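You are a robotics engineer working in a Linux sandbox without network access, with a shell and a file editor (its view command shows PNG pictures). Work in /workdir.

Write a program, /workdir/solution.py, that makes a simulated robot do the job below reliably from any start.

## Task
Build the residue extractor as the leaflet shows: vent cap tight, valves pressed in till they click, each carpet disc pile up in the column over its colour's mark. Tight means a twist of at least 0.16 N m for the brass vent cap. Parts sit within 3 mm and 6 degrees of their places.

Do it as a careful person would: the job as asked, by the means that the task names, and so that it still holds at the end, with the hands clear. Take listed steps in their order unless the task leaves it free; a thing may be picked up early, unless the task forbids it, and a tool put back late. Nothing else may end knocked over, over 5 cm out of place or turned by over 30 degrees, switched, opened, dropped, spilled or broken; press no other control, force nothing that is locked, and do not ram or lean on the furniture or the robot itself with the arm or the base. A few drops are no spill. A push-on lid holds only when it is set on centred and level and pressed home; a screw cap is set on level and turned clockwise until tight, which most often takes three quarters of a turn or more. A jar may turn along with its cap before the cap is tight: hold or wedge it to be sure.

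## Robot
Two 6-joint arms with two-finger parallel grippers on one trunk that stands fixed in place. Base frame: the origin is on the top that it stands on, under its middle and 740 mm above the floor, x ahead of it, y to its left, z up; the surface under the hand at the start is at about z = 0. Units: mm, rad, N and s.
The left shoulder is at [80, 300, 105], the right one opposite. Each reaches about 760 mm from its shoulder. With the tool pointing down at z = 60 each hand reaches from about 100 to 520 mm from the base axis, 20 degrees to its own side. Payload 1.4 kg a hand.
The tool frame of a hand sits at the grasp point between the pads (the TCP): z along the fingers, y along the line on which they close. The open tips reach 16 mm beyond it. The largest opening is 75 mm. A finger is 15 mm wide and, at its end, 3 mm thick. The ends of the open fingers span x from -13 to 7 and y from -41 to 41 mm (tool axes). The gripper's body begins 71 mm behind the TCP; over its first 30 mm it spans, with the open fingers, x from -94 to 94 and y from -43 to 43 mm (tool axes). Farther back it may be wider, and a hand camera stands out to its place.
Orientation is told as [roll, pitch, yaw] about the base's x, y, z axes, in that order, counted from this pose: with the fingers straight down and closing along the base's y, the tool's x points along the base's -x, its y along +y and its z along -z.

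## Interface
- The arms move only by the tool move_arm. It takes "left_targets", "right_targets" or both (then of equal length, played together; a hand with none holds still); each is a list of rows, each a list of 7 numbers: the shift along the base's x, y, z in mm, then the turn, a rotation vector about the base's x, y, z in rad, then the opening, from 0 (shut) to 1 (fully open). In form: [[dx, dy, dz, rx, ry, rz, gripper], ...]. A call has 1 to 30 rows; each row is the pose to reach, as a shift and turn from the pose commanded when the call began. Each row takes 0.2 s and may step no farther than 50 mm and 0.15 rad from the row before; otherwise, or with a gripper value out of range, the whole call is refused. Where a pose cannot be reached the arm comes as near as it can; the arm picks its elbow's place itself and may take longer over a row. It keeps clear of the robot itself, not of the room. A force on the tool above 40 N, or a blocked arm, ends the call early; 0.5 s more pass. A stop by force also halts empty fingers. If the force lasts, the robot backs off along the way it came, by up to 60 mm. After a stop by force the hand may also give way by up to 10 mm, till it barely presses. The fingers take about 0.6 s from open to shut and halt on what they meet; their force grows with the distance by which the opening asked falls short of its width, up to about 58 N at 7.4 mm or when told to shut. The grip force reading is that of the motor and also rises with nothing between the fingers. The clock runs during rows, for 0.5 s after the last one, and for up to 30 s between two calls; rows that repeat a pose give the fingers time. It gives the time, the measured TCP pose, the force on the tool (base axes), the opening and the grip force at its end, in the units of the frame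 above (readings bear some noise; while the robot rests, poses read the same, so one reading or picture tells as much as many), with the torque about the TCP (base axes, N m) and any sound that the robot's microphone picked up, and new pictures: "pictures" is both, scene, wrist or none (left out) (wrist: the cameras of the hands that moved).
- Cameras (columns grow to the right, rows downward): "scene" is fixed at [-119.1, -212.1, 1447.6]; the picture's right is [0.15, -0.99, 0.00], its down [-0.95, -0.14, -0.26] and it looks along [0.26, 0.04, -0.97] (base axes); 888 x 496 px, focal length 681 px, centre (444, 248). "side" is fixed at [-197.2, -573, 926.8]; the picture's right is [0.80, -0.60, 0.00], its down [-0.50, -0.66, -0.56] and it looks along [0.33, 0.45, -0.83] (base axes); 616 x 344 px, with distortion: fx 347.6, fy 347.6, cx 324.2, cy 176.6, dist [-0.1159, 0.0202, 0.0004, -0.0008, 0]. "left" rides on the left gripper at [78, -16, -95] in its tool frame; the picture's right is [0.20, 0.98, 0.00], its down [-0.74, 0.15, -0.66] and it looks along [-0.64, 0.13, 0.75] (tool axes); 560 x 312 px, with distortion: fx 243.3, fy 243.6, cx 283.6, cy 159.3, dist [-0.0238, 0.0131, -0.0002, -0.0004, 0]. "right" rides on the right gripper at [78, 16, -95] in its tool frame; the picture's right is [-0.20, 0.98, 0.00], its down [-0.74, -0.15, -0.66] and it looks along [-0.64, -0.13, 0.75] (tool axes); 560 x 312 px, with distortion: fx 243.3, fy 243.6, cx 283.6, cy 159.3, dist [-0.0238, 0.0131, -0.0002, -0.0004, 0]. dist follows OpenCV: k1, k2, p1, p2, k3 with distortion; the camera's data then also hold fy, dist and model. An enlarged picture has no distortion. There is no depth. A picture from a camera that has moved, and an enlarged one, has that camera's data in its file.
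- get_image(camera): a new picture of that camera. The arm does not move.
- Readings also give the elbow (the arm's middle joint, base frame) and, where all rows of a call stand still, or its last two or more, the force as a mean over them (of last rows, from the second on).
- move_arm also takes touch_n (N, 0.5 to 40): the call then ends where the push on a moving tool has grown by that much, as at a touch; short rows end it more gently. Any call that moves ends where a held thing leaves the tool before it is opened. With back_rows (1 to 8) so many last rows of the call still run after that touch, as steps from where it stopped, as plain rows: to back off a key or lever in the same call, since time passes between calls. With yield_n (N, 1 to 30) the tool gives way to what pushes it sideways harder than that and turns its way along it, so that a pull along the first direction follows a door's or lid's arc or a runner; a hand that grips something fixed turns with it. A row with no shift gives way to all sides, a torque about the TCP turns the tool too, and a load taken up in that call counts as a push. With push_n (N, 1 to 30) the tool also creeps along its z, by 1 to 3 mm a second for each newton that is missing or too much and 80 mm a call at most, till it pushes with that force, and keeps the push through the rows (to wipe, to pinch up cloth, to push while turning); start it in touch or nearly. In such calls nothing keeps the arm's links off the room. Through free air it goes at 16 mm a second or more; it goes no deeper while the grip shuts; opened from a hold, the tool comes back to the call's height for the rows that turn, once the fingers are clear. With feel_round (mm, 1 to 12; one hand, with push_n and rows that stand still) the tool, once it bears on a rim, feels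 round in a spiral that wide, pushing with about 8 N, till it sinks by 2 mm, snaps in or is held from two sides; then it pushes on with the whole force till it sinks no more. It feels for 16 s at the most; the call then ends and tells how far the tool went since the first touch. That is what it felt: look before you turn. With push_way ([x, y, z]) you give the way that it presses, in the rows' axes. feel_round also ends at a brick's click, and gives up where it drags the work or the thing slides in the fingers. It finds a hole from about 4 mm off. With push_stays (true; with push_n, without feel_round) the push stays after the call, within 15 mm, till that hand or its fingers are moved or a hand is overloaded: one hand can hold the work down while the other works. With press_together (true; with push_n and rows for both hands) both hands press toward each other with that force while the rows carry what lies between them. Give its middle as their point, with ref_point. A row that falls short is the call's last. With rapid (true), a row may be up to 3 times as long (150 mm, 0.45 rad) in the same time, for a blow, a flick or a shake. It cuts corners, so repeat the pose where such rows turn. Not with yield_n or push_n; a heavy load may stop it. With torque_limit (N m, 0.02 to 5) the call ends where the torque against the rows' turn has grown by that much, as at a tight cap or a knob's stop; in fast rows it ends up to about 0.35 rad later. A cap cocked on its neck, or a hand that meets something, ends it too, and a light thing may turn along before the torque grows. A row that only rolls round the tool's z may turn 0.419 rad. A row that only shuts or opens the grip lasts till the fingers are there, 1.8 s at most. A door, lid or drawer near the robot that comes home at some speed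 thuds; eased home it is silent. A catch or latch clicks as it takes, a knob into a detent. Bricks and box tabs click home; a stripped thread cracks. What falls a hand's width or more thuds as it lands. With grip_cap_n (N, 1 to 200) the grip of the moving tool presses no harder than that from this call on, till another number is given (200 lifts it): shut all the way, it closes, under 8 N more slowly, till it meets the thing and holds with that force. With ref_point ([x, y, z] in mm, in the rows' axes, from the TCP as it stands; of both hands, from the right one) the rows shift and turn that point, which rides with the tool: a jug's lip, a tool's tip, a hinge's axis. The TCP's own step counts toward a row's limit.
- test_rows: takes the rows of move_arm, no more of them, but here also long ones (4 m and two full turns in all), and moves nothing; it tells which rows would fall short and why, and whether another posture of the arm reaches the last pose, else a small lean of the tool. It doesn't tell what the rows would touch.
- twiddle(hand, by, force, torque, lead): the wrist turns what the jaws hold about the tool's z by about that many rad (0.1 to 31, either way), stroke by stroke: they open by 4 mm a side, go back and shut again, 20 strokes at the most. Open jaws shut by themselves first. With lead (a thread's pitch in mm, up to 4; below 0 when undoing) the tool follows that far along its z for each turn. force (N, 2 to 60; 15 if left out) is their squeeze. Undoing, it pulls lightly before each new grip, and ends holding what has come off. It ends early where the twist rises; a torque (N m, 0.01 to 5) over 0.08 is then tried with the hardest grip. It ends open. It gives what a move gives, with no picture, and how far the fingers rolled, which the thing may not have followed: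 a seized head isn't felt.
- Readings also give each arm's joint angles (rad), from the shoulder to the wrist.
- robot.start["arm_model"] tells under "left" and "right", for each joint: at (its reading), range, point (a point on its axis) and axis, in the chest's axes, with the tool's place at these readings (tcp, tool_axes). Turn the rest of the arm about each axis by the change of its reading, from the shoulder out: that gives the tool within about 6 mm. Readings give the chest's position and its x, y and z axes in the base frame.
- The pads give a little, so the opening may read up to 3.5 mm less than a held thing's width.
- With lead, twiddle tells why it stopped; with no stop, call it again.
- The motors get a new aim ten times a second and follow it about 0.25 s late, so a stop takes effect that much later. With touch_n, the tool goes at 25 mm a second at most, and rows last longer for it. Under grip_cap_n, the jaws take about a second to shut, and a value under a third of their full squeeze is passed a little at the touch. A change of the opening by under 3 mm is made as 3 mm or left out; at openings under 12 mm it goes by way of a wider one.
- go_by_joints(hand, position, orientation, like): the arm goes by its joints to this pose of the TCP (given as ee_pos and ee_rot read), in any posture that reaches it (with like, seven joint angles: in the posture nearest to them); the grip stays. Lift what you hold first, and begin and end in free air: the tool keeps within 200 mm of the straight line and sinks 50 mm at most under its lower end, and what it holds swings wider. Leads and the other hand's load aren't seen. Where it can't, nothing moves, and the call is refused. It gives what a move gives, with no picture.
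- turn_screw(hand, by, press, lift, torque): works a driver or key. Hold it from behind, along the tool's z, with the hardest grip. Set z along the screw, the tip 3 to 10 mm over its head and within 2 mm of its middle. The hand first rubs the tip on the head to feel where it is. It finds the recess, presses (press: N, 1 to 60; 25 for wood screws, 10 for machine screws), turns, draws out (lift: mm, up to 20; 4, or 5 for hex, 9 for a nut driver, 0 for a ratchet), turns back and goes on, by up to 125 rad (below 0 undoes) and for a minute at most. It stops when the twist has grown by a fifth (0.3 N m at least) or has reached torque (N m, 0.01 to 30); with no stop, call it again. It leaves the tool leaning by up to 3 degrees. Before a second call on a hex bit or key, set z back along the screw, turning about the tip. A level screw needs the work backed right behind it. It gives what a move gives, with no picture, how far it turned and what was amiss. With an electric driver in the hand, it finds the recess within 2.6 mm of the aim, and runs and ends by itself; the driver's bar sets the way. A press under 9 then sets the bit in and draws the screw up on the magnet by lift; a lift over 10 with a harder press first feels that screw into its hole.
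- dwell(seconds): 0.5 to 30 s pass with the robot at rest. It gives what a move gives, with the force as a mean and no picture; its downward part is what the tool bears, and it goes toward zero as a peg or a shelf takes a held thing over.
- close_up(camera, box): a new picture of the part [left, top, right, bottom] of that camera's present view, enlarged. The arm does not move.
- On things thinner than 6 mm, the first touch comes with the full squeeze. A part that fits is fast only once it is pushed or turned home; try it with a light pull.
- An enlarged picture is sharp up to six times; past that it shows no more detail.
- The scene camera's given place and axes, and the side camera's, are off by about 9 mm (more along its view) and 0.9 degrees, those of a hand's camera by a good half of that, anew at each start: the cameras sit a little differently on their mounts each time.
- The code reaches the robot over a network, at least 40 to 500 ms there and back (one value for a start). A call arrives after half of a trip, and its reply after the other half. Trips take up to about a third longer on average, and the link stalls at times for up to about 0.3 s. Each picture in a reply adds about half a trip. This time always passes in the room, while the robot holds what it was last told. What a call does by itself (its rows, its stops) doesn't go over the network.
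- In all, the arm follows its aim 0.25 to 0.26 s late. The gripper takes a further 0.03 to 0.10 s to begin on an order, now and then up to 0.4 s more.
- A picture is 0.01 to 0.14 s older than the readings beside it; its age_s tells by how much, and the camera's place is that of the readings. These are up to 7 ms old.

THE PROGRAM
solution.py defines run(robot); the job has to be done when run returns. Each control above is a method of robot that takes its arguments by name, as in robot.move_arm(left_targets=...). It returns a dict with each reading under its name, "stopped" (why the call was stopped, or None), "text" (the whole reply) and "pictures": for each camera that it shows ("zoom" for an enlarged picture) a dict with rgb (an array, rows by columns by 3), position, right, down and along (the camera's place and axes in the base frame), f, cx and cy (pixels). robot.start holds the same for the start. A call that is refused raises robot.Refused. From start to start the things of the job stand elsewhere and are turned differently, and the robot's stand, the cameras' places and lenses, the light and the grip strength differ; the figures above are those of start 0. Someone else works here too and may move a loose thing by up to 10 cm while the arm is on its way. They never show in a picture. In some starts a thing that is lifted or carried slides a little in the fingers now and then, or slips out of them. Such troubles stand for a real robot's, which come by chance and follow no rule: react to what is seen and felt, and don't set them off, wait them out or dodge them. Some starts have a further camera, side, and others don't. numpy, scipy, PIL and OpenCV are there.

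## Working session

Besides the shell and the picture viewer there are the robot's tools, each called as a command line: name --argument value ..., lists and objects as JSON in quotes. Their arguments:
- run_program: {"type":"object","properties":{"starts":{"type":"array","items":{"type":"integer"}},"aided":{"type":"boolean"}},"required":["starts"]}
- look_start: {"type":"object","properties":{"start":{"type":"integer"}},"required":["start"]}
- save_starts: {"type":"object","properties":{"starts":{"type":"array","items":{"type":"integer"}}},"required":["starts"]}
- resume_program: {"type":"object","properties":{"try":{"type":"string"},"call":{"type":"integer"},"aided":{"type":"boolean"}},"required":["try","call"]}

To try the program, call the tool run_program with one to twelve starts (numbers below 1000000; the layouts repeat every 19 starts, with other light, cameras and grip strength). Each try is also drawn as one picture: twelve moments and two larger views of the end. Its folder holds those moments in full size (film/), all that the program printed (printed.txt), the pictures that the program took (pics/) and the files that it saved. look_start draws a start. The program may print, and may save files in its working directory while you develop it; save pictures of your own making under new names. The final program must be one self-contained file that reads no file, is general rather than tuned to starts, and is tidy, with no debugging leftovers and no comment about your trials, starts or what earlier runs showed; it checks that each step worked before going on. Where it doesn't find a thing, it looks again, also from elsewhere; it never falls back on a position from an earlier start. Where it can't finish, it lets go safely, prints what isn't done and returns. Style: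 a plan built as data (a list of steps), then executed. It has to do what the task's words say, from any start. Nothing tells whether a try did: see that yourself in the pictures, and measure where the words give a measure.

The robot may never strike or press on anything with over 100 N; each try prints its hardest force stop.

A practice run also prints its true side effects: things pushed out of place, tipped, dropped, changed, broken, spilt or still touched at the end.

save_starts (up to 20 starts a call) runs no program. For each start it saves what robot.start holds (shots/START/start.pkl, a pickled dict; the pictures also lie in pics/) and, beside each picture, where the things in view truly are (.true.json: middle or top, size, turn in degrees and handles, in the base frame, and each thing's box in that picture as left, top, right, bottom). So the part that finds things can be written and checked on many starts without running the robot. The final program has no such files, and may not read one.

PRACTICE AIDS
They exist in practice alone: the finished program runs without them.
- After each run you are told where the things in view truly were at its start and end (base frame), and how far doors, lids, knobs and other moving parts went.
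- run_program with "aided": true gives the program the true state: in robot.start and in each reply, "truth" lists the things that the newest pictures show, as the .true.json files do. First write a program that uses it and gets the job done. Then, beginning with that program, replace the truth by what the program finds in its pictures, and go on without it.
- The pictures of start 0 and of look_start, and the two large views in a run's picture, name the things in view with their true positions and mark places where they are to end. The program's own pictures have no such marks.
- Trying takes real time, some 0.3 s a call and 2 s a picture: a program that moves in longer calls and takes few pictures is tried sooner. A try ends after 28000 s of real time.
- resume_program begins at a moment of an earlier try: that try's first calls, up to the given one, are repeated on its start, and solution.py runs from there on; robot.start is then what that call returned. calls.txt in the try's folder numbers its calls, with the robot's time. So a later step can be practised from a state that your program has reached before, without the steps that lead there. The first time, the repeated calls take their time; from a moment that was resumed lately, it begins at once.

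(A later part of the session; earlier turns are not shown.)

run_program --starts '[0,19,38,57]' --aided true

```text
start 0: the program ran to its end; ended at 246 s after 110 calls; force stops 0; side effects: none; picture: runs/011_start0/film.png
truly, at the start (base frame, mm): orange vial rack middle [435.0, -8.0, 31.0], turned -83.0 degrees; white extractor lid middle [452.0, -270.0, 21.0], turned -80.0 degrees; collecting vial middle [157.0, -217.0, 28.0], turned -144.0 degrees; filter column middle [489.0, 264.0, 34.0], turned -159.0 degrees; blue carpet disc middle [206.0, -507.0, 7.0], turned -50.0 degrees; collecting vial middle [134.0, -425.0, 28.0], turned 143.0 degrees; filter column middle [402.0, 263.0, 34.0], turned 126.0 degrees; yellow carpet disc middle [401.0, -402.0, 10.0], turned -180.0 degrees; collecting vial middle [139.0, -99.0, 28.0], turned 180.0 degrees; filter column middle [222.0, 36.0, 34.0], turned -166.0 degrees; red carpet disc middle [454.0, -411.0, 7.0], turned -65.0 degrees; collecting vial middle [244.0, -337.0, 28.0], turned -111.0 degrees; filter column middle [95.0, 114.0, 34.0], turned 6.0 degrees; green carpet disc middle [420.0, -458.0, 7.0], turned 37.0 degrees; teal flow valve middle [179.0, -35.0, 10.0], turned -144.0 degrees; teal flow valve middle [318.0, 69.0, 10.0], turned -85.0 degrees
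truly, at the end (base frame, mm): orange vial rack middle [435.0, -8.0, 31.0], turned -83.0 degrees; white extractor lid middle [452.0, -270.0, 21.0], turned -80.0 degrees; collecting vial middle [157.0, -217.0, 28.0], turned -144.0 degrees; filter column middle [489.0, 264.0, 34.0], turned -159.0 degrees; blue carpet disc middle [206.0, -507.0, 7.0], turned -50.0 degrees; collecting vial middle [134.0, -425.0, 28.0], turned 143.0 degrees; filter column middle [402.0, 263.0, 34.0], turned 126.0 degrees; yellow carpet disc middle [401.0, -402.0, 10.0], turned -180.0 degrees; collecting vial middle [139.0, -99.0, 28.0], turned 180.0 degrees; filter column middle [222.0, 36.0, 34.0], turned -166.0 degrees; red carpet disc middle [454.0, -411.0, 7.0], turned -65.0 degrees; collecting vial middle [244.0, -337.0, 28.0], turned -111.0 degrees; filter column middle [95.0, 114.0, 34.0], turned 6.0 degrees; green carpet disc middle [420.0, -458.0, 7.0], turned 37.0 degrees; teal flow valve middle [179.0, -35.0, 10.0], turned -144.0 degrees; teal flow valve middle [318.0, 69.0, 10.0], turned -85.0 degrees

start 19: the program ran to its end; ended at 123 s after 74 calls; force stops 0; side effects: res vial1 is still touched; picture: runs/011_start19/film.png
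truly, at the start (base frame, mm): orange vial rack middle [435.0, -8.0, 31.0], turned -83.0 degrees; white extractor lid middle [452.0, -270.0, 21.0], turned -80.0 degrees; collecting vial middle [157.0, -217.0, 28.0], turned -144.0 degrees; filter column middle [489.0, 264.0, 34.0], turned -159.0 degrees; blue carpet disc middle [206.0, -507.0, 7.0], turned -50.0 degrees; collecting vial middle [134.0, -425.0, 28.0], turned 143.0 degrees; filter column middle [402.0, 263.0, 34.0], turned 126.0 degrees; yellow carpet disc middle [401.0, -402.0, 10.0], turned -180.0 degrees; collecting vial middle [139.0, -99.0, 28.0], turned 180.0 degrees; filter column middle [222.0, 36.0, 34.0], turned -166.0 degrees; red carpet disc middle [454.0, -411.0, 7.0], turned -65.0 degrees; collecting vial middle [244.0, -337.0, 28.0], turned -111.0 degrees; filter column middle [95.0, 114.0, 34.0], turned 6.0 degrees; green carpet disc middle [420.0, -458.0, 7.0], turned 37.0 degrees; teal flow valve middle [179.0, -35.0, 10.0], turned -144.0 degrees; teal flow valve middle [318.0, 69.0, 10.0], turned -85.0 degrees
truly, at the end (base frame, mm): orange vial rack middle [280.0, -110.0, 86.0], turned -90.0 degrees; white extractor lid middle [452.0, -270.0, 21.0], turned -80.0 degrees; collecting vial middle [270.0, -34.0, 43.0], turned -166.0 degrees; filter column middle [489.0, 264.0, 34.0], turned -159.0 degrees; blue carpet disc middle [206.0, -507.0, 7.0], turned -50.0 degrees; collecting vial middle [138.0, -429.0, 64.0], turned 152.0 degrees; filter column middle [402.0, 263.0, 34.0], turned 126.0 degrees; yellow carpet disc middle [401.0, -402.0, 10.0], turned -180.0 degrees; collecting vial middle [139.0, -99.0, 28.0], turned 180.0 degrees; filter column middle [222.0, 36.0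, 34.0], turned -166.0 degrees; red carpet disc middle [454.0, -411.0, 7.0], turned -65.0 degrees; collecting vial middle [244.0, -337.0, 28.0], turned -111.0 degrees; filter column middle [95.0, 114.0, 34.0], turned 6.0 degrees; green carpet disc middle [420.0, -458.0, 7.0], turned 37.0 degrees; teal flow valve middle [179.0, -35.0, 10.0], turned -144.0 degrees; teal flow valve middle [318.0, 69.0, 10.0], turned -85.0 degrees

start 38: the program ran to its end; ended at 206 s after 126 calls; force stops 0; side effects: none; picture: runs/011_start38/film.png
truly, at the start (base frame, mm): orange vial rack middle [435.0, -8.0, 31.0], turned -83.0 degrees; white extractor lid middle [452.0, -270.0, 21.0], turned -80.0 degrees; collecting vial middle [157.0, -217.0, 28.0], turned -144.0 degrees; filter column middle [489.0, 264.0, 34.0], turned -159.0 degrees; blue carpet disc middle [206.0, -507.0, 7.0], turned -50.0 degrees; collecting vial middle [134.0, -425.0, 28.0], turned 143.0 degrees; filter column middle [402.0, 263.0, 34.0], turned 126.0 degrees; yellow carpet disc middle [401.0, -402.0, 10.0], turned -180.0 degrees; collecting vial middle [139.0, -99.0, 28.0], turned 180.0 degrees; filter column middle [222.0, 36.0, 34.0], turned -166.0 degrees; red carpet disc middle [454.0, -411.0, 7.0], turned -65.0 degrees; collecting vial middle [244.0, -337.0, 28.0], turned -111.0 degrees; filter column middle [95.0, 114.0, 34.0], turned 6.0 degrees; green carpet disc middle [420.0, -458.0, 7.0], turned 37.0 degrees; teal flow valve middle [179.0, -35.0, 10.0], turned -144.0 degrees; teal flow valve middle [318.0, 69.0, 10.0], turned -85.0 degrees
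truly, at the end (base frame, mm): orange vial rack middle [435.0, -8.0, 31.0], turned -83.0 degrees; white extractor lid middle [290.0, -111.0, 101.0], turned 90.0 degrees; collecting vial middle [157.0, -217.0, 28.0], turned -144.0 degrees; filter column middle [489.0, 264.0, 34.0], turned -159.0 degrees; blue carpet disc middle [206.0, -507.0, 7.0], turned -50.0 degrees; collecting vial middle [134.0, -425.0, 28.0], turned 143.0 degrees; filter column middle [402.0, 263.0, 34.0], turned 126.0 degrees; yellow carpet disc middle [401.0, -402.0, 10.0], turned -180.0 degrees; collecting vial middle [139.0, -99.0, 28.0], turned 180.0 degrees; filter column middle [285.0, -136.0, 170.0], turned -176.0 degrees; red carpet disc middle [281.0, -140.0, 200.0], turned -11.0 degrees; collecting vial middle [244.0, -337.0, 28.0], turned -111.0 degrees; filter column middle [95.0, 114.0, 34.0], turned 6.0 degrees; green carpet disc middle [420.0, -458.0, 7.0], turned 37.0 degrees; teal flow valve middle [289.0, -132.0, 134.0], turned 124.0 degrees; teal flow valve middle [318.0, 69.0, 10.0], turned -85.0 degrees

start 57: the program ran to its end; ended at 219 s after 118 calls; force stops 0; side effects: none; picture: runs/011_start57/film.png
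truly, at the start (base frame, mm): orange vial rack middle [435.0, -8.0, 31.0], turned -83.0 degrees; white extractor lid middle [452.0, -270.0, 21.0], turned -80.0 degrees; collecting vial middle [157.0, -217.0, 28.0], turned -144.0 degrees; filter column middle [489.0, 264.0, 34.0], turned -159.0 degrees; blue carpet disc middle [206.0, -507.0, 7.0], turned -50.0 degrees; collecting vial middle [134.0, -425.0, 28.0], turned 143.0 degrees; filter column middle [402.0, 263.0, 34.0], turned 126.0 degrees; yellow carpet disc middle [401.0, -402.0, 10.0], turned -180.0 degrees; collecting vial middle [139.0, -99.0, 28.0], turned 180.0 degrees; filter column middle [222.0, 36.0, 34.0], turned -166.0 degrees; red carpet disc middle [454.0, -411.0, 7.0], turned -65.0 degrees; collecting vial middle [244.0, -337.0, 28.0], turned -111.0 degrees; filter column middle [95.0, 114.0, 34.0], turned 6.0 degrees; green carpet disc middle [420.0, -458.0, 7.0], turned 37.0 degrees; teal flow valve middle [179.0, -35.0, 10.0], turned -144.0 degrees; teal flow valve middle [318.0, 69.0, 10.0], turned -85.0 degrees
truly, at the end (base frame, mm): orange vial rack middle [435.0, -8.0, 31.0], turned -83.0 degrees; white extractor lid middle [291.0, -110.0, 101.0], turned 90.0 degrees; filter column middle [489.0, 264.0, 34.0], turned -159.0 degrees; blue carpet disc middle [206.0, -507.0, 7.0], turned -50.0 degrees; collecting vial middle [134.0, -425.0, 28.0], turned 143.0 degrees; filter column middle [402.0, 263.0, 34.0], turned 126.0 degrees; yellow carpet disc middle [401.0, -402.0, 10.0], turned -180.0 degrees; collecting vial middle [139.0, -99.0, 28.0], turned 180.0 degrees; filter column middle [291.0, -130.0, 143.0], turned -163.0 degrees; red carpet disc middle [290.0, -130.0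, 174.0], turned -6.0 degrees; collecting vial middle [244.0, -337.0, 28.0], turned -111.0 degrees; filter column middle [95.0, 114.0, 34.0], turned 6.0 degrees; green carpet disc middle [420.0, -458.0, 7.0], turned 37.0 degrees; teal flow valve middle [187.0, -196.0, 10.0], turned 25.0 degrees; teal flow valve middle [318.0, 69.0, 10.0], turned -85.0 degrees; teal flow valve middle [155.0, 98.0, 10.0], turned -82.0 degrees
```

```bash
cd /workdir/runs; grep -v " fit " 011_start0/out.txt | cut -c1-150 | tail -32; grep -v " fit " 011_start19/out.txt | cut -c1-170 | tail -70
```

```text
[59 109s] regrip miss [-1.69 -2.92 -0.63] [ 2.19  0.14 -0.63]
[62 121s] turn 5.16 lag [  6. -10.  20.  24.  17.  24.] [ 3.7 -2.2  4.6] [ 0.11 -0.17  0.11] 26.60
[64 123s] cap [140.14  -0.28  82.74] [ 0. -0.  1.]
[66 134s] regrip miss [-3.24 -3.62 -0.55] [ 0.64  0.97 -0.52]
[69 146s] turn 8.58 lag [ 4. -8. 19. 23. 17. 24.] [ 5.7 -0.5  4.2] [-0.04 -0.17  0.13] 26.60
[71 148s] cap [140.06  -0.24  82.13] [ 0.01 -0.    1.  ]
[73 159s] regrip miss [-4.04 -3.33 -0.15] [-0.2   0.71 -0.11]
[76 171s] turn 12.00 lag [  3. -11.  19.  24.  14.  20.] [ 4.  -0.2  3.2] [-0.01 -0.09  0.06] 26.60
[78 173s] cap [140.07  -0.24  81.35] [ 0.01 -0.    1.  ]
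[80 184s] regrip miss [-4.08 -3.52 -0.81] [-0.22  0.94 -0.77]
[82 188s] turn 12.43 lag [ -7.  21.  -6. -21.  -7.  23.] [-4.3 -1.2  1.6] [0.11 0.17 0.1 ] 26.60
[83 189s] turn 12.87 lag [ -6.  26.  -8. -29. -24.  24.] [-4.3 -2.8  2.3] [-0.03  0.18  0.06] 26.60
[84 191s] turn 13.32 lag [ -6.  28.  -9. -35. -19.  23.] [-3.2 -2.3  2.5] [0.07 0.19 0.09] 26.60
[85 193s] turn 13.75 lag [ -5.  24.  -7. -37. -11.  25.] [-3.  -1.7  1.7] [ 0.05 -0.08  0.1 ] 26.60
[86 194s] turn 14.20 lag [ -5.  -6.  23. -36.  17.  25.] [ 2.4 -0.1  5.6] [ 0.13 -0.1   0.13] 26.60
[87 196s] turn 14.62 lag [-5. -8. 24.  7. -2. 27.] [3.  0.  4.5] [ 0.06 -0.15  0.07] 26.60
[88 198s] turn 15.07 lag [-5. -9. 26. 10. -1. 23.] [4.2 0.3 5.5] [ 0.01 -0.15  0.12] 26.60
[89 199s] turn 15.43 lag [ 5. -9. 27. 16. -2. 26.] [ 3.4 -1.   4.3] [-0.13 -0.16  0.1 ] 26.60
[91 201s] cap [140.12  -0.27  80.48] [ 0.01 -0.    1.  ]
[93 212s] regrip miss [-4.64 -3.15  0.05] [-0.78  0.61  0.1 ]
[95 216s] turn 15.86 lag [ -6.  19.  -8. -16. -17.  23.] [-2.9 -2.4  0.8] [0.06 0.25 0.12] 26.30
[96 218s] turn 16.30 lag [ -8.  22.  -8. -28. -26.  23.] [-4.  -0.5  3.1] [0.02 0.25 0.08] 26.30
[97 219s] turn 16.74 lag [ -6.  25.  -9. -32. -17.  20.] [-5.9 -0.7  1.9] [0.01 0.   0.11] 26.30
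[98 221s] turn 17.15 lag [ -9.  26. -10. -31. -12.  46.] [-3.2 -0.7  2.9] [-0.07  0.1   0.3 ] 26.30
[99 223s] turn 17.58 lag [ -7. -11.  22. -23.   0.  41.] [ 4.3 -0.2  5.5] [0.04 0.05 0.29] 26.30
[100 225s] turn 18.00 lag [ -7. -10.  21.  14.  -6.  42.] [5.4 0.2 3.8] [ 0.07 -0.02  0.31] 26.30
[101 226s] turn 18.43 lag [-9. -6. 18. 18.  1. 31.] [4.6 0.8 5.2] [-0.1  -0.04  0.17] 26.60
[102 228s] turn 18.84 lag [  0. -10.  20.  29.  16.  35.] [ 4.1 -0.3  3.7] [-0.14 -0.09  0.19] 26.60
[104 229s] cap [140.1   -0.25  80.2 ] [ 0. -0.  1.]
[106 241s] regrip miss [-4.2  -3.26 -0.35] [ 0.19  1.44 -0.27]
[108 244s] turn 19.24 lag [-12. -16.  17. -55. -45.  65.] [-3.9 -3.4 -0.4] [0.1  0.03 0.26] 26.60
[110 245s] cap [139.81  -0.17  80.36] [-0.  0.  1.]
[18 33s] CHECKPOINT calib 18
[18 33s] ===== rack [434.97  -8.11  30.85]
[18 33s] plan left 1.85 lean 24.00 [-5.9  0.  60.2]
[18 33s] plan right 0.08 lean 24.00 [-0.  -5.9 60.2]
[22 40s] at grasp [-1.6   2.5  -1.27]
[22 40s]    trim [-1.6  2.5 -1.3] [-0.2 -0.1  0.1] [  0.   0.   0.   0. -17.   3.]
[24 44s] closed 5.40 35.80 local [ 0.51 -0.63  1.2 ]
[25 46s] lifted 5.40
[27 50s] hover miss [ 0.59  1.7  -9.47] [ 0.74 -0.2  -0.22] local [18.88 -0.41 58.6 ] [ 114.22 -114.54  -24.35]
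[29 52s] miss [1.07 0.97 1.26] [ 0.54 -0.11 -0.07]
[29 52s]    trim [1.1 1.  1.3] [ 0.5 -0.1 -0.1] [ 0.  0.  0. -5.  0.  0.]
[31 54s] miss [1.07 0.79 1.08] [ 0.46 -0.05 -0.09]
[31 54s]    trim [1.1 0.8 1.1] [ 0.5 -0.1 -0.1] [ 0.  0.  0. -4.  0.  0.]
[33 56s] miss [1.11 0.81 0.8 ] [ 0.42  0.06 -0.11]
[33 56s]    trim [1.1 0.8 0.8] [ 0.4  0.1 -0.1] [ 0.  0.  0. -5.  0.  0.]
[35 58s] miss [1.18 0.76 0.48] [ 0.36  0.18 -0.14]
[35 58s]    trim [1.2 0.8 0.5] [ 0.4  0.2 -0.1] [ 0.  0.  0. -5.  0.  0.]
[37 62s] entered [2.73 3.16 2.5 ] [-2.3 -1.   0.2] [-0.13  0.    0.  ] [ 0. 22.  0.  0.  0.  0.]
[38 67s] down [-23.86   2.91 -50.75] [-9.  -0.3 19.7] [-0.57 -0.13 -0.28]
[41 70s] seated [ -4.99 -14.44 -58.63] [0.03 0.03 1.  ]
[41 70s]    truth orange vial rack [284.0, -110.0, 86.0] -91.00 56
[42 72s] CHECKPOINT rack 42
[42 72s] ===== vial [ 157. -217.   28.]
[42 72s] plan left 0.27 lean 24.00 [-5.9  0.  56.1]
[42 72s] plan right 0.16 lean 8.00 [-2.6  0.  57.3]
[46 78s] at grasp [-1.46 -0.36  0.58]
[46 78s]    trim [-1.5 -0.4  0.6] [ 0.1 -0.1 -0.1] [ 0. -5.  0.  8.  0. 11.]
[48 82s] closed 21.60 16.60 local [ 1.18 -0.28  0.04]
[49 84s] lifted 21.60
[52 88s] hover miss [  3.3    2.85 -15.63] [0.06 2.89 0.09] local [10.3  -0.55 54.43] [172.58 -46.74  -8.38]
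[54 90s] miss [ 3.55  0.46 -0.65] [ 0.39 -0.17 -0.02]
[54 90s]    trim [ 3.5  0.5 -0.7] [ 0.4 -0.2 -0. ] [  0.   0.   0. -16.   0. -53.]
[56 92s] miss [ 3.21  1.18 -1.09] [ 0.38  0.04 -0.01]
[56 92s]    trim [ 3.2  1.2 -1.1] [ 0.4  0.  -0. ] [  0.   0.   0. -14.   0. -33.]
[58 94s] miss [ 2.49  1.8  -1.13] [ 0.37  0.23 -0.  ]
[58 94s]    trim [ 2.5  1.8 -1.1] [ 0.4  0.2 -0. ] [  0.   0.   0. -11.   0. -11.]
[60 96s] miss [ 2.44  2.04 -1.36] [ 0.38  0.25 -0.  ]
[60 96s]    trim [ 2.4  2.  -1.4] [ 0.4  0.2 -0. ] [  0.   0.   0. -11.   0.  -6.]
[62 101s] entered [-3.9  -1.02 -3.98] [-3.2 -2.8 -1.4] [ 0.04 -0.04  0.01] [ 0. 26.  0.  0.  7. 34.]
[63 103s] down [ -3.98   1.33 -11.37] [-1.9  0.1  2.3] [-0.08 -0.09 -0.04]
[66 106s] seated [ -2.22  -3.84 -11.46] [0.   0.01 1.  ]
[66 106s]    truth orange vial rack [280.0, -110.0, 86.0] -90.00 48
[66 106s]    truth collecting vial [270.0, -34.0, 43.0] -166.00 0
[66 106s]    truth collecting vial [134.0, -425.0, 28.0] 143.00 0
[66 106s]    truth collecting vial [139.0, -99.0, 28.0] 180.00 0
[66 106s]    truth collecting vial [244.0, -337.0, 28.0] -111.00 0
[67 108s] CHECKPOINT vial-60 67
[67 108s] ===== vial [ 134. -425.   28.]
[67 108s] plan right 2.50 lean 24.00 [-5.9  0.  61.1]
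[71 116s] at grasp [  2.1   12.03 -13.51]
[71 116s]    trim [  2.1  12.  -13.5] [ 4.2 -0.7  0. ] [  0.   0.  39.   0. -53.  17.]
[73 121s] closed 2.80 19.30 local [15.25 -2.71  2.83]
[74 123s] lifted 2.80
[74 123s] Traceback (most recent call last):
  File "solution.py", line 40, in run
    for x,t in zip(STATIONS,of(c,'vial')): put(c,t,rack,frame([x,0,RACK_RIM]),14,[B,rack],over=0); checkpoint(c,f'vial{x}')
                                           ~~~^^^^^^^^^^^^^^^^^^^^^^^^^^^^^^^^^^^^^^^^^^^^^^^^^^^
  File "/workdir/dev/e0.py", line 104, in put
    h,s1=bring(c,t,par,local,depth,marks,hands,squeeze=squeeze); down(c,h,t,par,local,depth+over,t.shape.radius<50)
         ~~~~~^^^^^^^^^^^^^^^^^^^^^^^^^^^^^^^^^^^^^^^^^^^^^^^^^
  File "/workdir/dev/e0.py", line 101, in bring
    pick(c,h,t,g,s0,squeeze); c.travel(h,solve_joints(h.side,shifted(s1.pose,s1.offset)))
                              ~~~~~~~~^^^^^^^^^^^^^^^^^^^^^^^^^^^^^^^^^^^^^^^^^^^^^^^^^^^
  File "/workdir/dev/S.py", line 1304, in travel
    raise Trouble(f"no free path for the {hand.name} arm")
S.Trouble: no free path for the right arm
```

```bash
cd /workdir; ls; ls src dev; wc -l src/*.py dev/*.py; cat runs/011_start38/out.txt | cut -c1-220
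```

```text
dev
pics
runs
shots
solution.py
src
start0
v
dev:
S.py
Tc.pkl
__pycache__
ba.py
boxfit.py
build.py
cp.pkl
d0.py
e0.py
h0.py
k0.py
m0.py
sh.py
st0.pkl
st1.pkl
t1.py
t10.py
t11.py
t12.py
t13.py
t14.py
t15.py
t2.py
t3.py
t4.py
t5.py
t6.py
t7.py
t8.py
u.py
v0.py

src:
p1_geometry.py
p2_shapes.py
p3_parts.py
p4_vision.py
p5_body.py
p7_hand.py
p8_planner.py
p9_cell.py
   162 src/p1_geometry.py
   167 src/p2_shapes.py
    81 src/p3_parts.py
   359 src/p4_vision.py
    85 src/p5_body.py
   140 src/p7_hand.py
   202 src/p8_planner.py
   101 src/p9_cell.py
  1311 dev/S.py
    45 dev/ba.py
    28 dev/boxfit.py
     5 dev/build.py
    52 dev/d0.py
   107 dev/e0.py
    92 dev/h0.py
    32 dev/k0.py
    40 dev/m0.py
     4 dev/sh.py
    10 dev/t1.py
    32 dev/t10.py
    46 dev/t11.py
    22 dev/t12.py
    25 dev/t13.py
    19 dev/t14.py
    15 dev/t15.py
    18 dev/t2.py
    27 dev/t3.py
    30 dev/t4.py
    11 dev/t5.py
    16 dev/t6.py
    15 dev/t7.py
     9 dev/t8.py
     9 dev/u.py
   123 dev/v0.py
  3440 total
[3 5s]     fit base sup 0.78 n 66 sur 2 f 243 [ 1.2  2.8  1.7 -0.4  1.4  0.2]
[3 5s]     fit rack sup 0.73 n 193 sur 1 f 243 [ 0.2  0.5 -0.5  0.4 -0.1 -0.1]
[3 5s]     fit lid sup 0.49 n 333 sur 2 f 243 [-0.2  1.  -1.4  0.3  0.1 -0. ]
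[5 8s]     fit base sup 0.55 n 280 sur 1 f 243 [-0.3  0.3  1.4  0.1 -0.   0.2]
[5 8s]     fit rack sup 0.71 n 309 sur 5 f 243 [ 1.4 -0.7  0.7  0.1 -0.3 -0.6]
[5 8s]     fit lid sup 0.49 n 263 sur 0 f 243 [-0.2 -0.1 -0.3  0.1  0.  -0.1]
[7 12s]     fit plate sup 0.61 n 260 sur 1 f 243 [ 1.6  0.1 -0.3 -0.1 -0.  -0.7]
[7 12s]     fit rack sup 0.84 n 32 sur 2 f 243 [-2.8 -1.4 -0.6  0.   0.2 -0.3]
[12 20s]     fit lid sup 0.59 n 392 sur 7 f 243 [ 9.   0.6 11.4 -0.4 -3.5  0.9]
[14 23s]     fit base sup 0.62 n 365 sur 6 f 243 [ 1.7  4.8  1.9 -0.  -0.1 -0.2]
[14 23s]     fit plate sup 0.45 n 129 sur 1 f 243 [-0.7 -0.5 -0.2 -0.  -0.   0.3]
[14 23s]     fit rack sup 0.61 n 89 sur 0 f 243 [-0.2  0.2 -0.1  0.   0.   0. ]
[14 23s]     fit lid sup 0.69 n 357 sur 0 f 243 [ 0.1  0.2  0.2  0.  -0.1 -0. ]
[16 27s]     fit lid sup 0.51 n 280 sur 3 f 243 [-2.7 -0.9 -1.2 -0.2  0.2  0.3]
[18 31s] CHECKPOINT calib 18
[18 31s] ===== lid [ 451.31 -269.68   24.87]
[18 31s] plan right 0.39 lean 8.00 [-3.2  0.  32.2]
[20 35s]     fit lid sup 0.72 n 375 sur 6 f 376 [-1.2  0.7 -2.9 -0.  -0.  -0.9]
[22 38s]     fit lid sup 0.68 n 395 sur 4 f 1180 [-1.3  0.   0.4 -0.1 -0.   0.1]
[22 38s] at grasp [-0.33 -0.19 -1.94]
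[22 38s]    trim [-0.3 -0.2 -1.9] [-0.2  0.3  0.2] [ 0.  0.  8. -9.  0. -5.]
[24 42s] closed 27.60 34.70 local [-0.67  2.01 -1.26]
[25 44s] lifted 27.60
[28 51s]     fit base sup 1.00 n 24 sur 1 f 243 [ 1.9 -0.3  0.1  0.1 -0.2 -0.2]
[28 51s]     fit lid sup 0.54 n 212 sur 2 f 243 [ 1.9  0.  -0.2 -0.1  0.4 -0.1]
[28 51s] hover miss [ 4.7   3.14 -5.67] [ 1.02 -2.09 -0.13] local [ 0.65  0.33 31.16] [   0.05 -172.15    0.55]
[30 53s]     fit base sup 0.94 n 48 sur 5 f 243 [ 1.1  3.8  1.   0.7 -0.3 -0.1]
[30 53s]     fit lid sup 0.54 n 212 sur 1 f 243 [-0.   0.  -0.1  0.2  0.  -0. ]
[30 53s] miss [1.27 2.74 4.24] [ 0.54 -1.01 -0.13]
[30 53s]    trim [1.3 2.7 4.2] [ 0.5 -1.  -0.1] [  0. -15.   0.  -9.  -5.   3.]
[32 55s]     fit base sup 0.85 n 49 sur 1 f 243 [ 0.8 -0.1  0.  -0.  -0.1 -0.1]
[32 55s]     fit lid sup 0.53 n 212 sur 0 f 243 [-0.   0.  -0.   0.1  0.   0. ]
[32 55s] miss [1.32 0.6  4.32] [-0.08 -1.08 -0.12]
[32 55s]    trim [1.3 0.6 4.3] [-0.1 -1.1 -0.1] [  0. -15.   0.  -4.   3.   0.]
[34 56s]     fit base sup 0.88 n 49 sur 0 f 243 [ 0.3  0.4  0.1  0.1 -0.1  0. ]
[34 56s]     fit lid sup 0.52 n 212 sur 0 f 243 [-0.   0.   0.   0.1  0.   0. ]
[34 56s] miss [-0.34 -0.88  2.55] [-0.63 -0.47 -0.09]
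[34 56s]    trim [-0.3 -0.9  2.5] [-0.6 -0.5 -0.1] [ 0. -8.  0.  4.  3.  0.]
[36 58s]     fit base sup 0.89 n 48 sur 0 f 243 [ 0.1  0.2  0.   0.  -0.   0. ]
[36 58s]     fit lid sup 0.52 n 212 sur 0 f 243 [-0. -0. -0.  0. -0. -0.]
[36 58s] miss [-0.43 -0.85  0.05] [-1.01 -0.1  -0.1 ]
[36 58s]    trim [-0.4 -0.9  0. ] [-1.  -0.1 -0.1] [0. 0. 0. 3. 2. 0.]
[38 62s] entered [ 0.06  0.09 -2.25] [-0.7 -0.5 -1.7] [ 0.02 -0.03 -0.04] [ 0. 20.  0.  0.  0.  0.]
[39 64s] down [ 0.57 -0.1  -6.99] [-1.  -1.6  0.1] [-0.12  0.13 -0.03]
[42 66s]     fit base sup 0.91 n 62 sur 1 f 288 [ 1.2  1.4  0.5  0.2 -0.2 -0. ]
[42 66s]     fit lid sup 0.60 n 309 sur 0 f 288 [-0.4 -0.4 -0.6  0.3  0.3 -0. ]
[42 66s] seated [ 0.4   0.18 -7.6 ] [0.01 0.   1.  ]
[42 66s]    truth white extractor lid [290.0, -110.0, 101.0] 90.00 0
[43 68s] CHECKPOINT lid 43
[43 68s] ===== valve [179. -35.  10.]
[43 68s] plan left 0.85 lean 96.00 [-12.3   0.   24.8]
[48 86s]     fit valve sup 0.63 n 267 sur 10 f 844 [-0.1  3.5  1.4  0.5 -0.6 -1.3]
[50 88s]     fit valve sup 0.58 n 273 sur 10 f 743 [ 0.  -1.1  3.3 -0.4 -0.2  1. ]
[50 88s] at grasp [ 0.3  -2.82  1.65]
[50 88s]    trim [ 0.3 -2.8  1.6] [-1.1 -0.3  0.2] [-11.   0.   0. -13. -22. -12.]
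[52 92s] closed 18.20 17.10 local [ 1.47 -1.33  0.  ]
[53 94s] lifted 18.20
[55 100s]     fit base sup 0.32 n 176 sur 10 f 243 [ 0.6 -7.8 13.9 -2.8 -0.6 -0.1]
[55 100s]     fit lid sup 0.70 n 157 sur 17 f 243 [-4.5  0.1  3.4 -1.8  0.8 -0.2]
[55 100s]     fit valve sup 0.56 n 84 sur 2 f 243 [0.3 1.2 1.1 0.  0.7 0. ]
[56 100s]     fit valve sup 0.57 n 205 sur 0 f 526 [-0.3  0.2 -0.2 -0.   0.3  0. ]
[56 100s]     fit lid sup 0.81 n 245 sur 5 f 526 [ 0.1 -0.1  0.2 -0.2  0.1  0.1]
[56 100s] hover miss [-2.55  0.5  -8.52] [-1.1   0.2   0.02] local [26.53 -0.25  8.82] [ 10.74 -83.25 -12.89]
[58 103s]     fit lid sup 0.74 n 206 sur 3 f 462 [-1.1 -0.9  0.3 -0.1 -0.1 -0.3]
[58 103s]     fit valve sup 0.59 n 124 sur 0 f 462 [ 0.   0.   0.1  0.   0.  -0. ]
[58 103s] miss [-1.7  -1.96  1.87] [-0.63 -0.28  0.01]
[58 103s]    trim [-1.7 -2.   1.9] [-0.6 -0.3  0. ] [  0.  -9.   0.  13.  13. -11.]
[60 104s]     fit lid sup 0.74 n 204 sur 3 f 470 [ 0.3  0.3  0.8 -0.2 -0.1  0. ]
[60 104s]     fit valve sup 0.57 n 167 sur 0 f 470 [ 0.   0.   0.   0.1 -0.  -0. ]
[60 104s] miss [-0.62 -0.42  3.13] [-0.51 -0.63  0.  ]
[60 104s]    trim [-0.6 -0.4  3.1] [-0.5 -0.6  0. ] [  0.  -7.   0.   0.   0. -10.]
[62 106s]     fit lid sup 0.72 n 194 sur 1 f 469 [ 0.   0.  -0.5  0.   0.  -0. ]
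[62 106s]     fit valve sup 0.57 n 124 sur 0 f 469 [ 0.  0.  0. -0.  0.  0.]
[62 106s] miss [-0.26  0.29  1.42] [ 0.28 -0.92 -0.01]
[63 108s] entered [-0.09 -0.44 -0.58] [-0.2  2.4  1.9] [ 0.07  0.03 -0.14] [ 0. 11.  0.  3.  0.  0.]
[64 110s] down [ 0.38 -1.02 -1.32] [0.2 2.3 1.9] [ 0.02  0.   -0.06]
[67 113s]     fit lid sup 0.74 n 247 sur 4 f 363 [ 0.1 -0.2 -0.8  0.   0.2 -0.1]
[67 113s]     fit valve sup 0.64 n 154 sur 1 f 363 [ 0.1  1.   0.7  1.6  0.2 -0. ]
[67 113s] seated [ 0.26 -0.21 -0.56] [0. 0. 1.]
[67 113s]    truth teal flow valve [290.0, -130.0, 137.0] 124.00 1
[67 113s]    truth teal flow valve [318.0, 69.0, 10.0] -85.00 90
[68 114s] CHECKPOINT valve 68
[71 125s]     fit lid sup 0.70 n 447 sur 13 f 435 [ 1.3 -0.5  3.5  0.2 -0.6 -0.9]
[71 125s]     fit valve sup 0.56 n 131 sur 1 f 435 [-0.5  0.1 -0.3 -0.3 -0.1 -0. ]
[73 127s]     fit lid sup 0.68 n 402 sur 2 f 500 [ 0.   0.2  0.7 -0.  -0.2  0. ]
[73 127s]     fit valve sup 0.52 n 156 sur 0 f 500 [ 0.  -0.   0.1 -0.2 -0.2 -0. ]
[73 127s] over [-0.46  0.33 37.93] valve [-19.8    0.06  40.24]
[74 128s] press 4 [-0.2  -5.47 31.69] [1.9 3.6 6. ] [ 0.01  0.04 -0.03] [-12.  -9.  22. -17.  13. -14.]
[75 129s] press 8 [-1.36 -6.62 29.07] [-3.1 -2.3  3.2] [-0.03 -0.03 -0.07] [ -2.  35.   1.  -8. -10. -14.]
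[76 130s] press 12 [-1.24 -7.5  29.45] [1.  2.1 5.2] [ 0.08 -0.01 -0.04] [ -2.  13.  18.  21.  11. -13.]
[77 131s] press 16 [-1.8  -9.01 28.55] [0.9 1.4 7.8] [ 0.05  0.07 -0.04] [ -4.  25.  29.  39.  10. -12.]
[78 132s] press 20 [ -1.81 -10.91  28.1 ] [-0.6  1.2 10.7] [ 0.03 -0.01 -0.05] [-13.  41.  43.  55.   9. -11.]
[79 133s] press 25 [ -2.72 -12.17  27.59] [ 0.6  0.8 15.4] [ 0.09 -0.06 -0.03] [ -4.  56.  60.  77.   7. -10.]
[80 134s] press 30 [ -3.09 -13.6   25.84] [-0.4  2.3 19.5] [ 0.06 -0.13 -0.05] [-12.  73.  73. 103.   8.  -9.]
[82 136s]     fit lid sup 0.66 n 351 sur 3 f 562 [-0.5  0.9  1.2  0.2 -0.2  0.1]
[82 136s]     fit valve sup 0.38 n 151 sur 5 f 562 [ 0.4 -0.4 -8.   1.6 -0.5 -0. ]
[82 136s] valve [-19.8    0.06  40.24] [0.01 0.   1.  ]
[82 136s]    truth teal flow valve [288.0, -132.0, 134.0] 125.00 10
[82 136s]    truth teal flow valve [318.0, 69.0, 10.0] -85.00 90
[82 136s] CHECKPOINT pressed 82
[82 136s] ===== column [222.    36.    33.75]
[82 136s] plan left 0.00 lean 40.00 [-7.7  0.  65.8]
[82 136s] plan right 0.00 lean 32.00 [-6.8  0.  66.8]
[85 146s]     fit column sup 0.67 n 451 sur 4 f 610 [ 2.9  1.4  2.3 -0.2 -0.3  0.3]
[87 148s]     fit column sup 0.59 n 307 sur 3 f 487 [-1.1 -0.7 -0.4  0.2  0.1 -0.2]
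[87 148s] at grasp [-0.18 -2.59  2.72]
[87 148s]    trim [-0.2 -2.6  2.7] [-0.4 -0.2  0.1] [ 0. -6.  0. -9.  8. -4.]
[89 152s] closed 27.80 16.30 local [-0.11 -0.4   0.5 ]
[90 154s] lifted 27.80
[92 159s]     fit lid sup 0.54 n 54 sur 4 f 243 [ 3.2  0.7  1.8 -0.2 -0.3  0.4]
[92 159s]     fit valve sup 0.52 n 36 sur 13 f 243 [-2.5 -2.3 -4.8  1.6 -1.9  0. ]
[92 159s]     fit column sup 0.54 n 165 sur 1 f 243 [ 0.4 -0.2 -1.   0.1  0.4  0. ]
[93 159s]     fit column sup 0.62 n 282 sur 0 f 440 [-0.1  0.2  0.2 -0.1  0.  -0. ]
[93 159s]     fit valve sup 0.40 n 80 sur 2 f 440 [ 0.1  0.  -0.1  1.2 -1.3 -0. ]
[93 159s] hover miss [  2.51  -0.32 -13.51] [ 0.84 -2.13 -0.03] local [36.91 -0.27 56.49] [118.35 -91.3  -43.83]
[95 161s]     fit lid sup 0.58 n 201 sur 1 f 372 [ 0.1 -0.6  0.1 -0.3 -0.1  0.1]
[95 161s]     fit valve sup 0.56 n 89 sur 11 f 372 [-0.3  0.9  0.8  3.1 -3.3 -0. ]
[95 161s]     fit column sup 0.59 n 267 sur 1 f 372 [-0.   0.1 -0.   0.1  0.1  0. ]
[95 161s] miss [ 0.1  -0.95  2.1 ] [ 2.36 -3.48 -0.06]
[95 161s]    trim [ 0.1 -0.9  2.1] [ 2.4 -3.5 -0.1] [  0.   0.  -5.   0.  40. 106.]
[97 163s]     fit lid sup 0.60 n 188 sur 1 f 370 [ 0.4 -0.1 -0.  -0.1 -0.1  0.1]
[97 163s]     fit valve sup 0.55 n 88 sur 2 f 370 [-0.1  0.4  0.3  0.8 -0.3  0. ]
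[97 163s]     fit column sup 0.59 n 267 sur 0 f 370 [-0.   0.  -0.   0.1  0.1  0. ]
[97 163s] miss [-1.06 -1.11  1.97] [ 1.96 -1.5   0.04]
[97 163s]    trim [-1.1 -1.1  2. ] [ 2.  -1.5  0. ] [ 0.  0.  0.  0. 29. 64.]
[99 165s]     fit lid sup 0.63 n 183 sur 2 f 369 [ 1.2 -0.2 -0.3 -0.1 -0.1  0.2]
[99 165s]     fit valve sup 0.58 n 86 sur 1 f 369 [-0.1  0.4  0.2  0.6  0.1  0. ]
[99 165s]     fit column sup 0.60 n 267 sur 0 f 369 [0.  0.  0.  0.1 0.  0. ]
[99 165s] miss [0.04 0.08 1.9 ] [ 2.22 -0.4   0.14]
[99 165s]    trim [0.  0.1 1.9] [ 2.2 -0.4  0.1] [0. 0. 0. 0. 0. 0.]
[100 165s]     fit lid sup 0.61 n 189 sur 0 f 369 [ 0.  -0.1 -0.2 -0.  -0.   0. ]
[100 165s]     fit valve sup 0.59 n 86 sur 0 f 369 [-0.1  0.2  0.1  0.3 -0.   0. ]
[100 165s]     fit column sup 0.60 n 266 sur 0 f 369 [ 0.   0.  -0.   0.1  0.   0. ]
[100 165s] miss [-0.01  0.13  1.94] [ 2.41 -0.44  0.15]
[100 165s]    trim [-0.   0.1  1.9] [ 2.4 -0.4  0.2] [0. 0. 0. 0. 0. 0.]
[101 167s] entered [-0.15 -0.27  0.5 ] [-0.7  1.2 -1.1] [ 0.01 -0.02  0.03] [ 0. 10.  0.  0.  0.  0.]
[102 169s] down [ 1.03 -0.65 -9.41] [-2.   4.6 -3. ] [-0.07  0.   -0.01]
[105 173s]     fit lid sup 0.49 n 34 sur 0 f 384 [-0.5  0.2 -0.6  0.1  0.1 -0. ]
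[105 173s]     fit column sup 0.66 n 281 sur 2 f 384 [ 0.6  0.4 -4.1  1.5 -0.7  0.1]
[105 173s] seated [  1.03   0.64 -13.23] [-0.01 -0.02  1.  ]
[105 173s]    truth filter column [489.0, 264.0, 34.0] -159.00 0
[105 173s]    truth filter column [402.0, 263.0, 34.0] 126.00 0
[105 173s]    truth filter column [285.0, -136.0, 170.0] -176.00 8
[105 173s]    truth filter column [95.0, 114.0, 34.0] 6.00 0
[105 173s] CHECKPOINT column 105
[105 173s] ===== disc [ 454.  -411.     6.8]
[105 173s] plan right 1.98 lean 16.00 [-4.1  0.  22.9]
[108 182s]     fit disc sup 0.49 n 393 sur 9 f 1208 [-5.5 -3.  -1.   0.3  0.4 -0.5]
[110 185s]     fit disc sup 0.44 n 395 sur 2 f 1152 [ 0.3  1.1 -1.1  0.1  0.1  0.1]
[110 185s] at grasp [-0.86  0.28 -3.  ]
[110 185s]    trim [-0.9  0.3 -3. ] [ 0.1  0.4 -0.1] [  0.   0.  12. -12.   0.   0.]
[112 189s] closed 20.00 13.20 local [2.18 0.36 2.34]
[113 191s] lifted 20.00
[115 195s]     fit lid sup 0.65 n 301 sur 3 f 243 [ 1.9  0.3  1.9  0.2 -0.4 -0.2]
[115 195s]     fit column sup 0.54 n 108 sur 3 f 243 [-0.1 -1.2 -1.   0.1 -0.3 -0. ]
[115 195s]     fit disc sup 0.51 n 63 sur 1 f 243 [ 0.1 -0.6 -1.  -0.7  0.8  0. ]
[116 195s]     fit disc sup 0.51 n 357 sur 0 f 980 [-0.3 -0.2  0.4  0.  -0.2 -0. ]
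[116 195s]     fit column sup 0.57 n 254 sur 2 f 980 [-0.3 -0.2  0.2 -0.  -0.1 -0. ]
[116 195s] hover miss [-0.35 -1.51 -8.59] [ 0.96 -1.59 -0.07] local [ 5.36 -0.18 25.84] [  62.74 -151.35   -9.95]
[118 198s]     fit lid sup 0.82 n 95 sur 2 f 714 [-0.1  1.2  0.7  0.1 -0.   0.2]
[118 198s]     fit column sup 0.49 n 335 sur 9 f 714 [-0.2  0.   0.9  0.  -0.6  0. ]
[118 198s]     fit disc sup 0.49 n 184 sur 0 f 714 [-0.  -0.   0.   0.2  0.3  0.1]
[118 198s] miss [ 0.15  1.26 -2.41] [-0.17 -0.27 -0.05]
[118 198s]    trim [ 0.1  1.3 -2.4] [-0.2 -0.3 -0. ] [ 0.  8.  0.  0.  0. 18.]
[120 199s]     fit lid sup 0.85 n 74 sur 1 f 751 [ 0.2  0.4  0.7  0.1 -0.1  0.1]
[120 199s]     fit column sup 0.48 n 336 sur 10 f 751 [-0.5 -0.4  0.9 -0.2 -0.5 -0.1]
[120 199s]     fit disc sup 0.42 n 170 sur 0 f 751 [ 0.  -0.  -0.  -0.  -0.1 -0. ]
[120 199s] miss [-1.09 -0.57  2.61] [ 0.15 -1.49 -0.14]
[120 199s]    trim [-1.1 -0.6  2.6] [ 0.2 -1.5 -0.1] [  0. -12.   0.   0.   0.   2.]
[122 201s]     fit lid sup 0.97 n 42 sur 1 f 740 [-0.2 -0.2 -0.5 -0.1  0.1  0. ]
[122 201s]     fit column sup 0.48 n 329 sur 2 f 740 [ 0.4  0.1 -0.2  0.1 -0.2  0.1]
[122 201s]     fit disc sup 0.47 n 184 sur 0 f 740 [-0.1 -0.   0.   0.   0.1  0. ]
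[122 201s] miss [ 0.39 -0.16 -1.15] [-0.43 -1.05 -0.16]
[123 203s] entered [-0.35  0.43 -4.22] [ 1.8 -0.2  0.1] [ 0.05  0.03 -0.03] [ 0. 18. 12.  0.  0.  0.]
[126 206s]     fit lid sup 0.72 n 339 sur 2 f 479 [ 0.6  0.8  1.3  0.1 -0.2  0. ]
[126 206s]     fit column sup 0.58 n 188 sur 2 f 479 [-0.3 -0.3  0.1  0.1  0.   0. ]
[126 206s]     fit disc sup 0.49 n 51 sur 7 f 479 [-1.8  0.4 -7.8  0.6 -0.7 -0. ]
[126 206s] seated [  3.24   0.08 -11.64] [-0.03  0.    1.  ]
[126 206s]    truth blue carpet disc [206.0, -507.0, 7.0] -50.00 0
[126 206s]    truth yellow carpet disc [401.0, -402.0, 10.0] -180.00 27
[126 206s]    truth red carpet disc [281.0, -140.0, 200.0] -11.00 8
[126 206s]    truth green carpet disc [420.0, -458.0, 7.0] 37.00 0
[126 206s] CHECKPOINT disc 126
```

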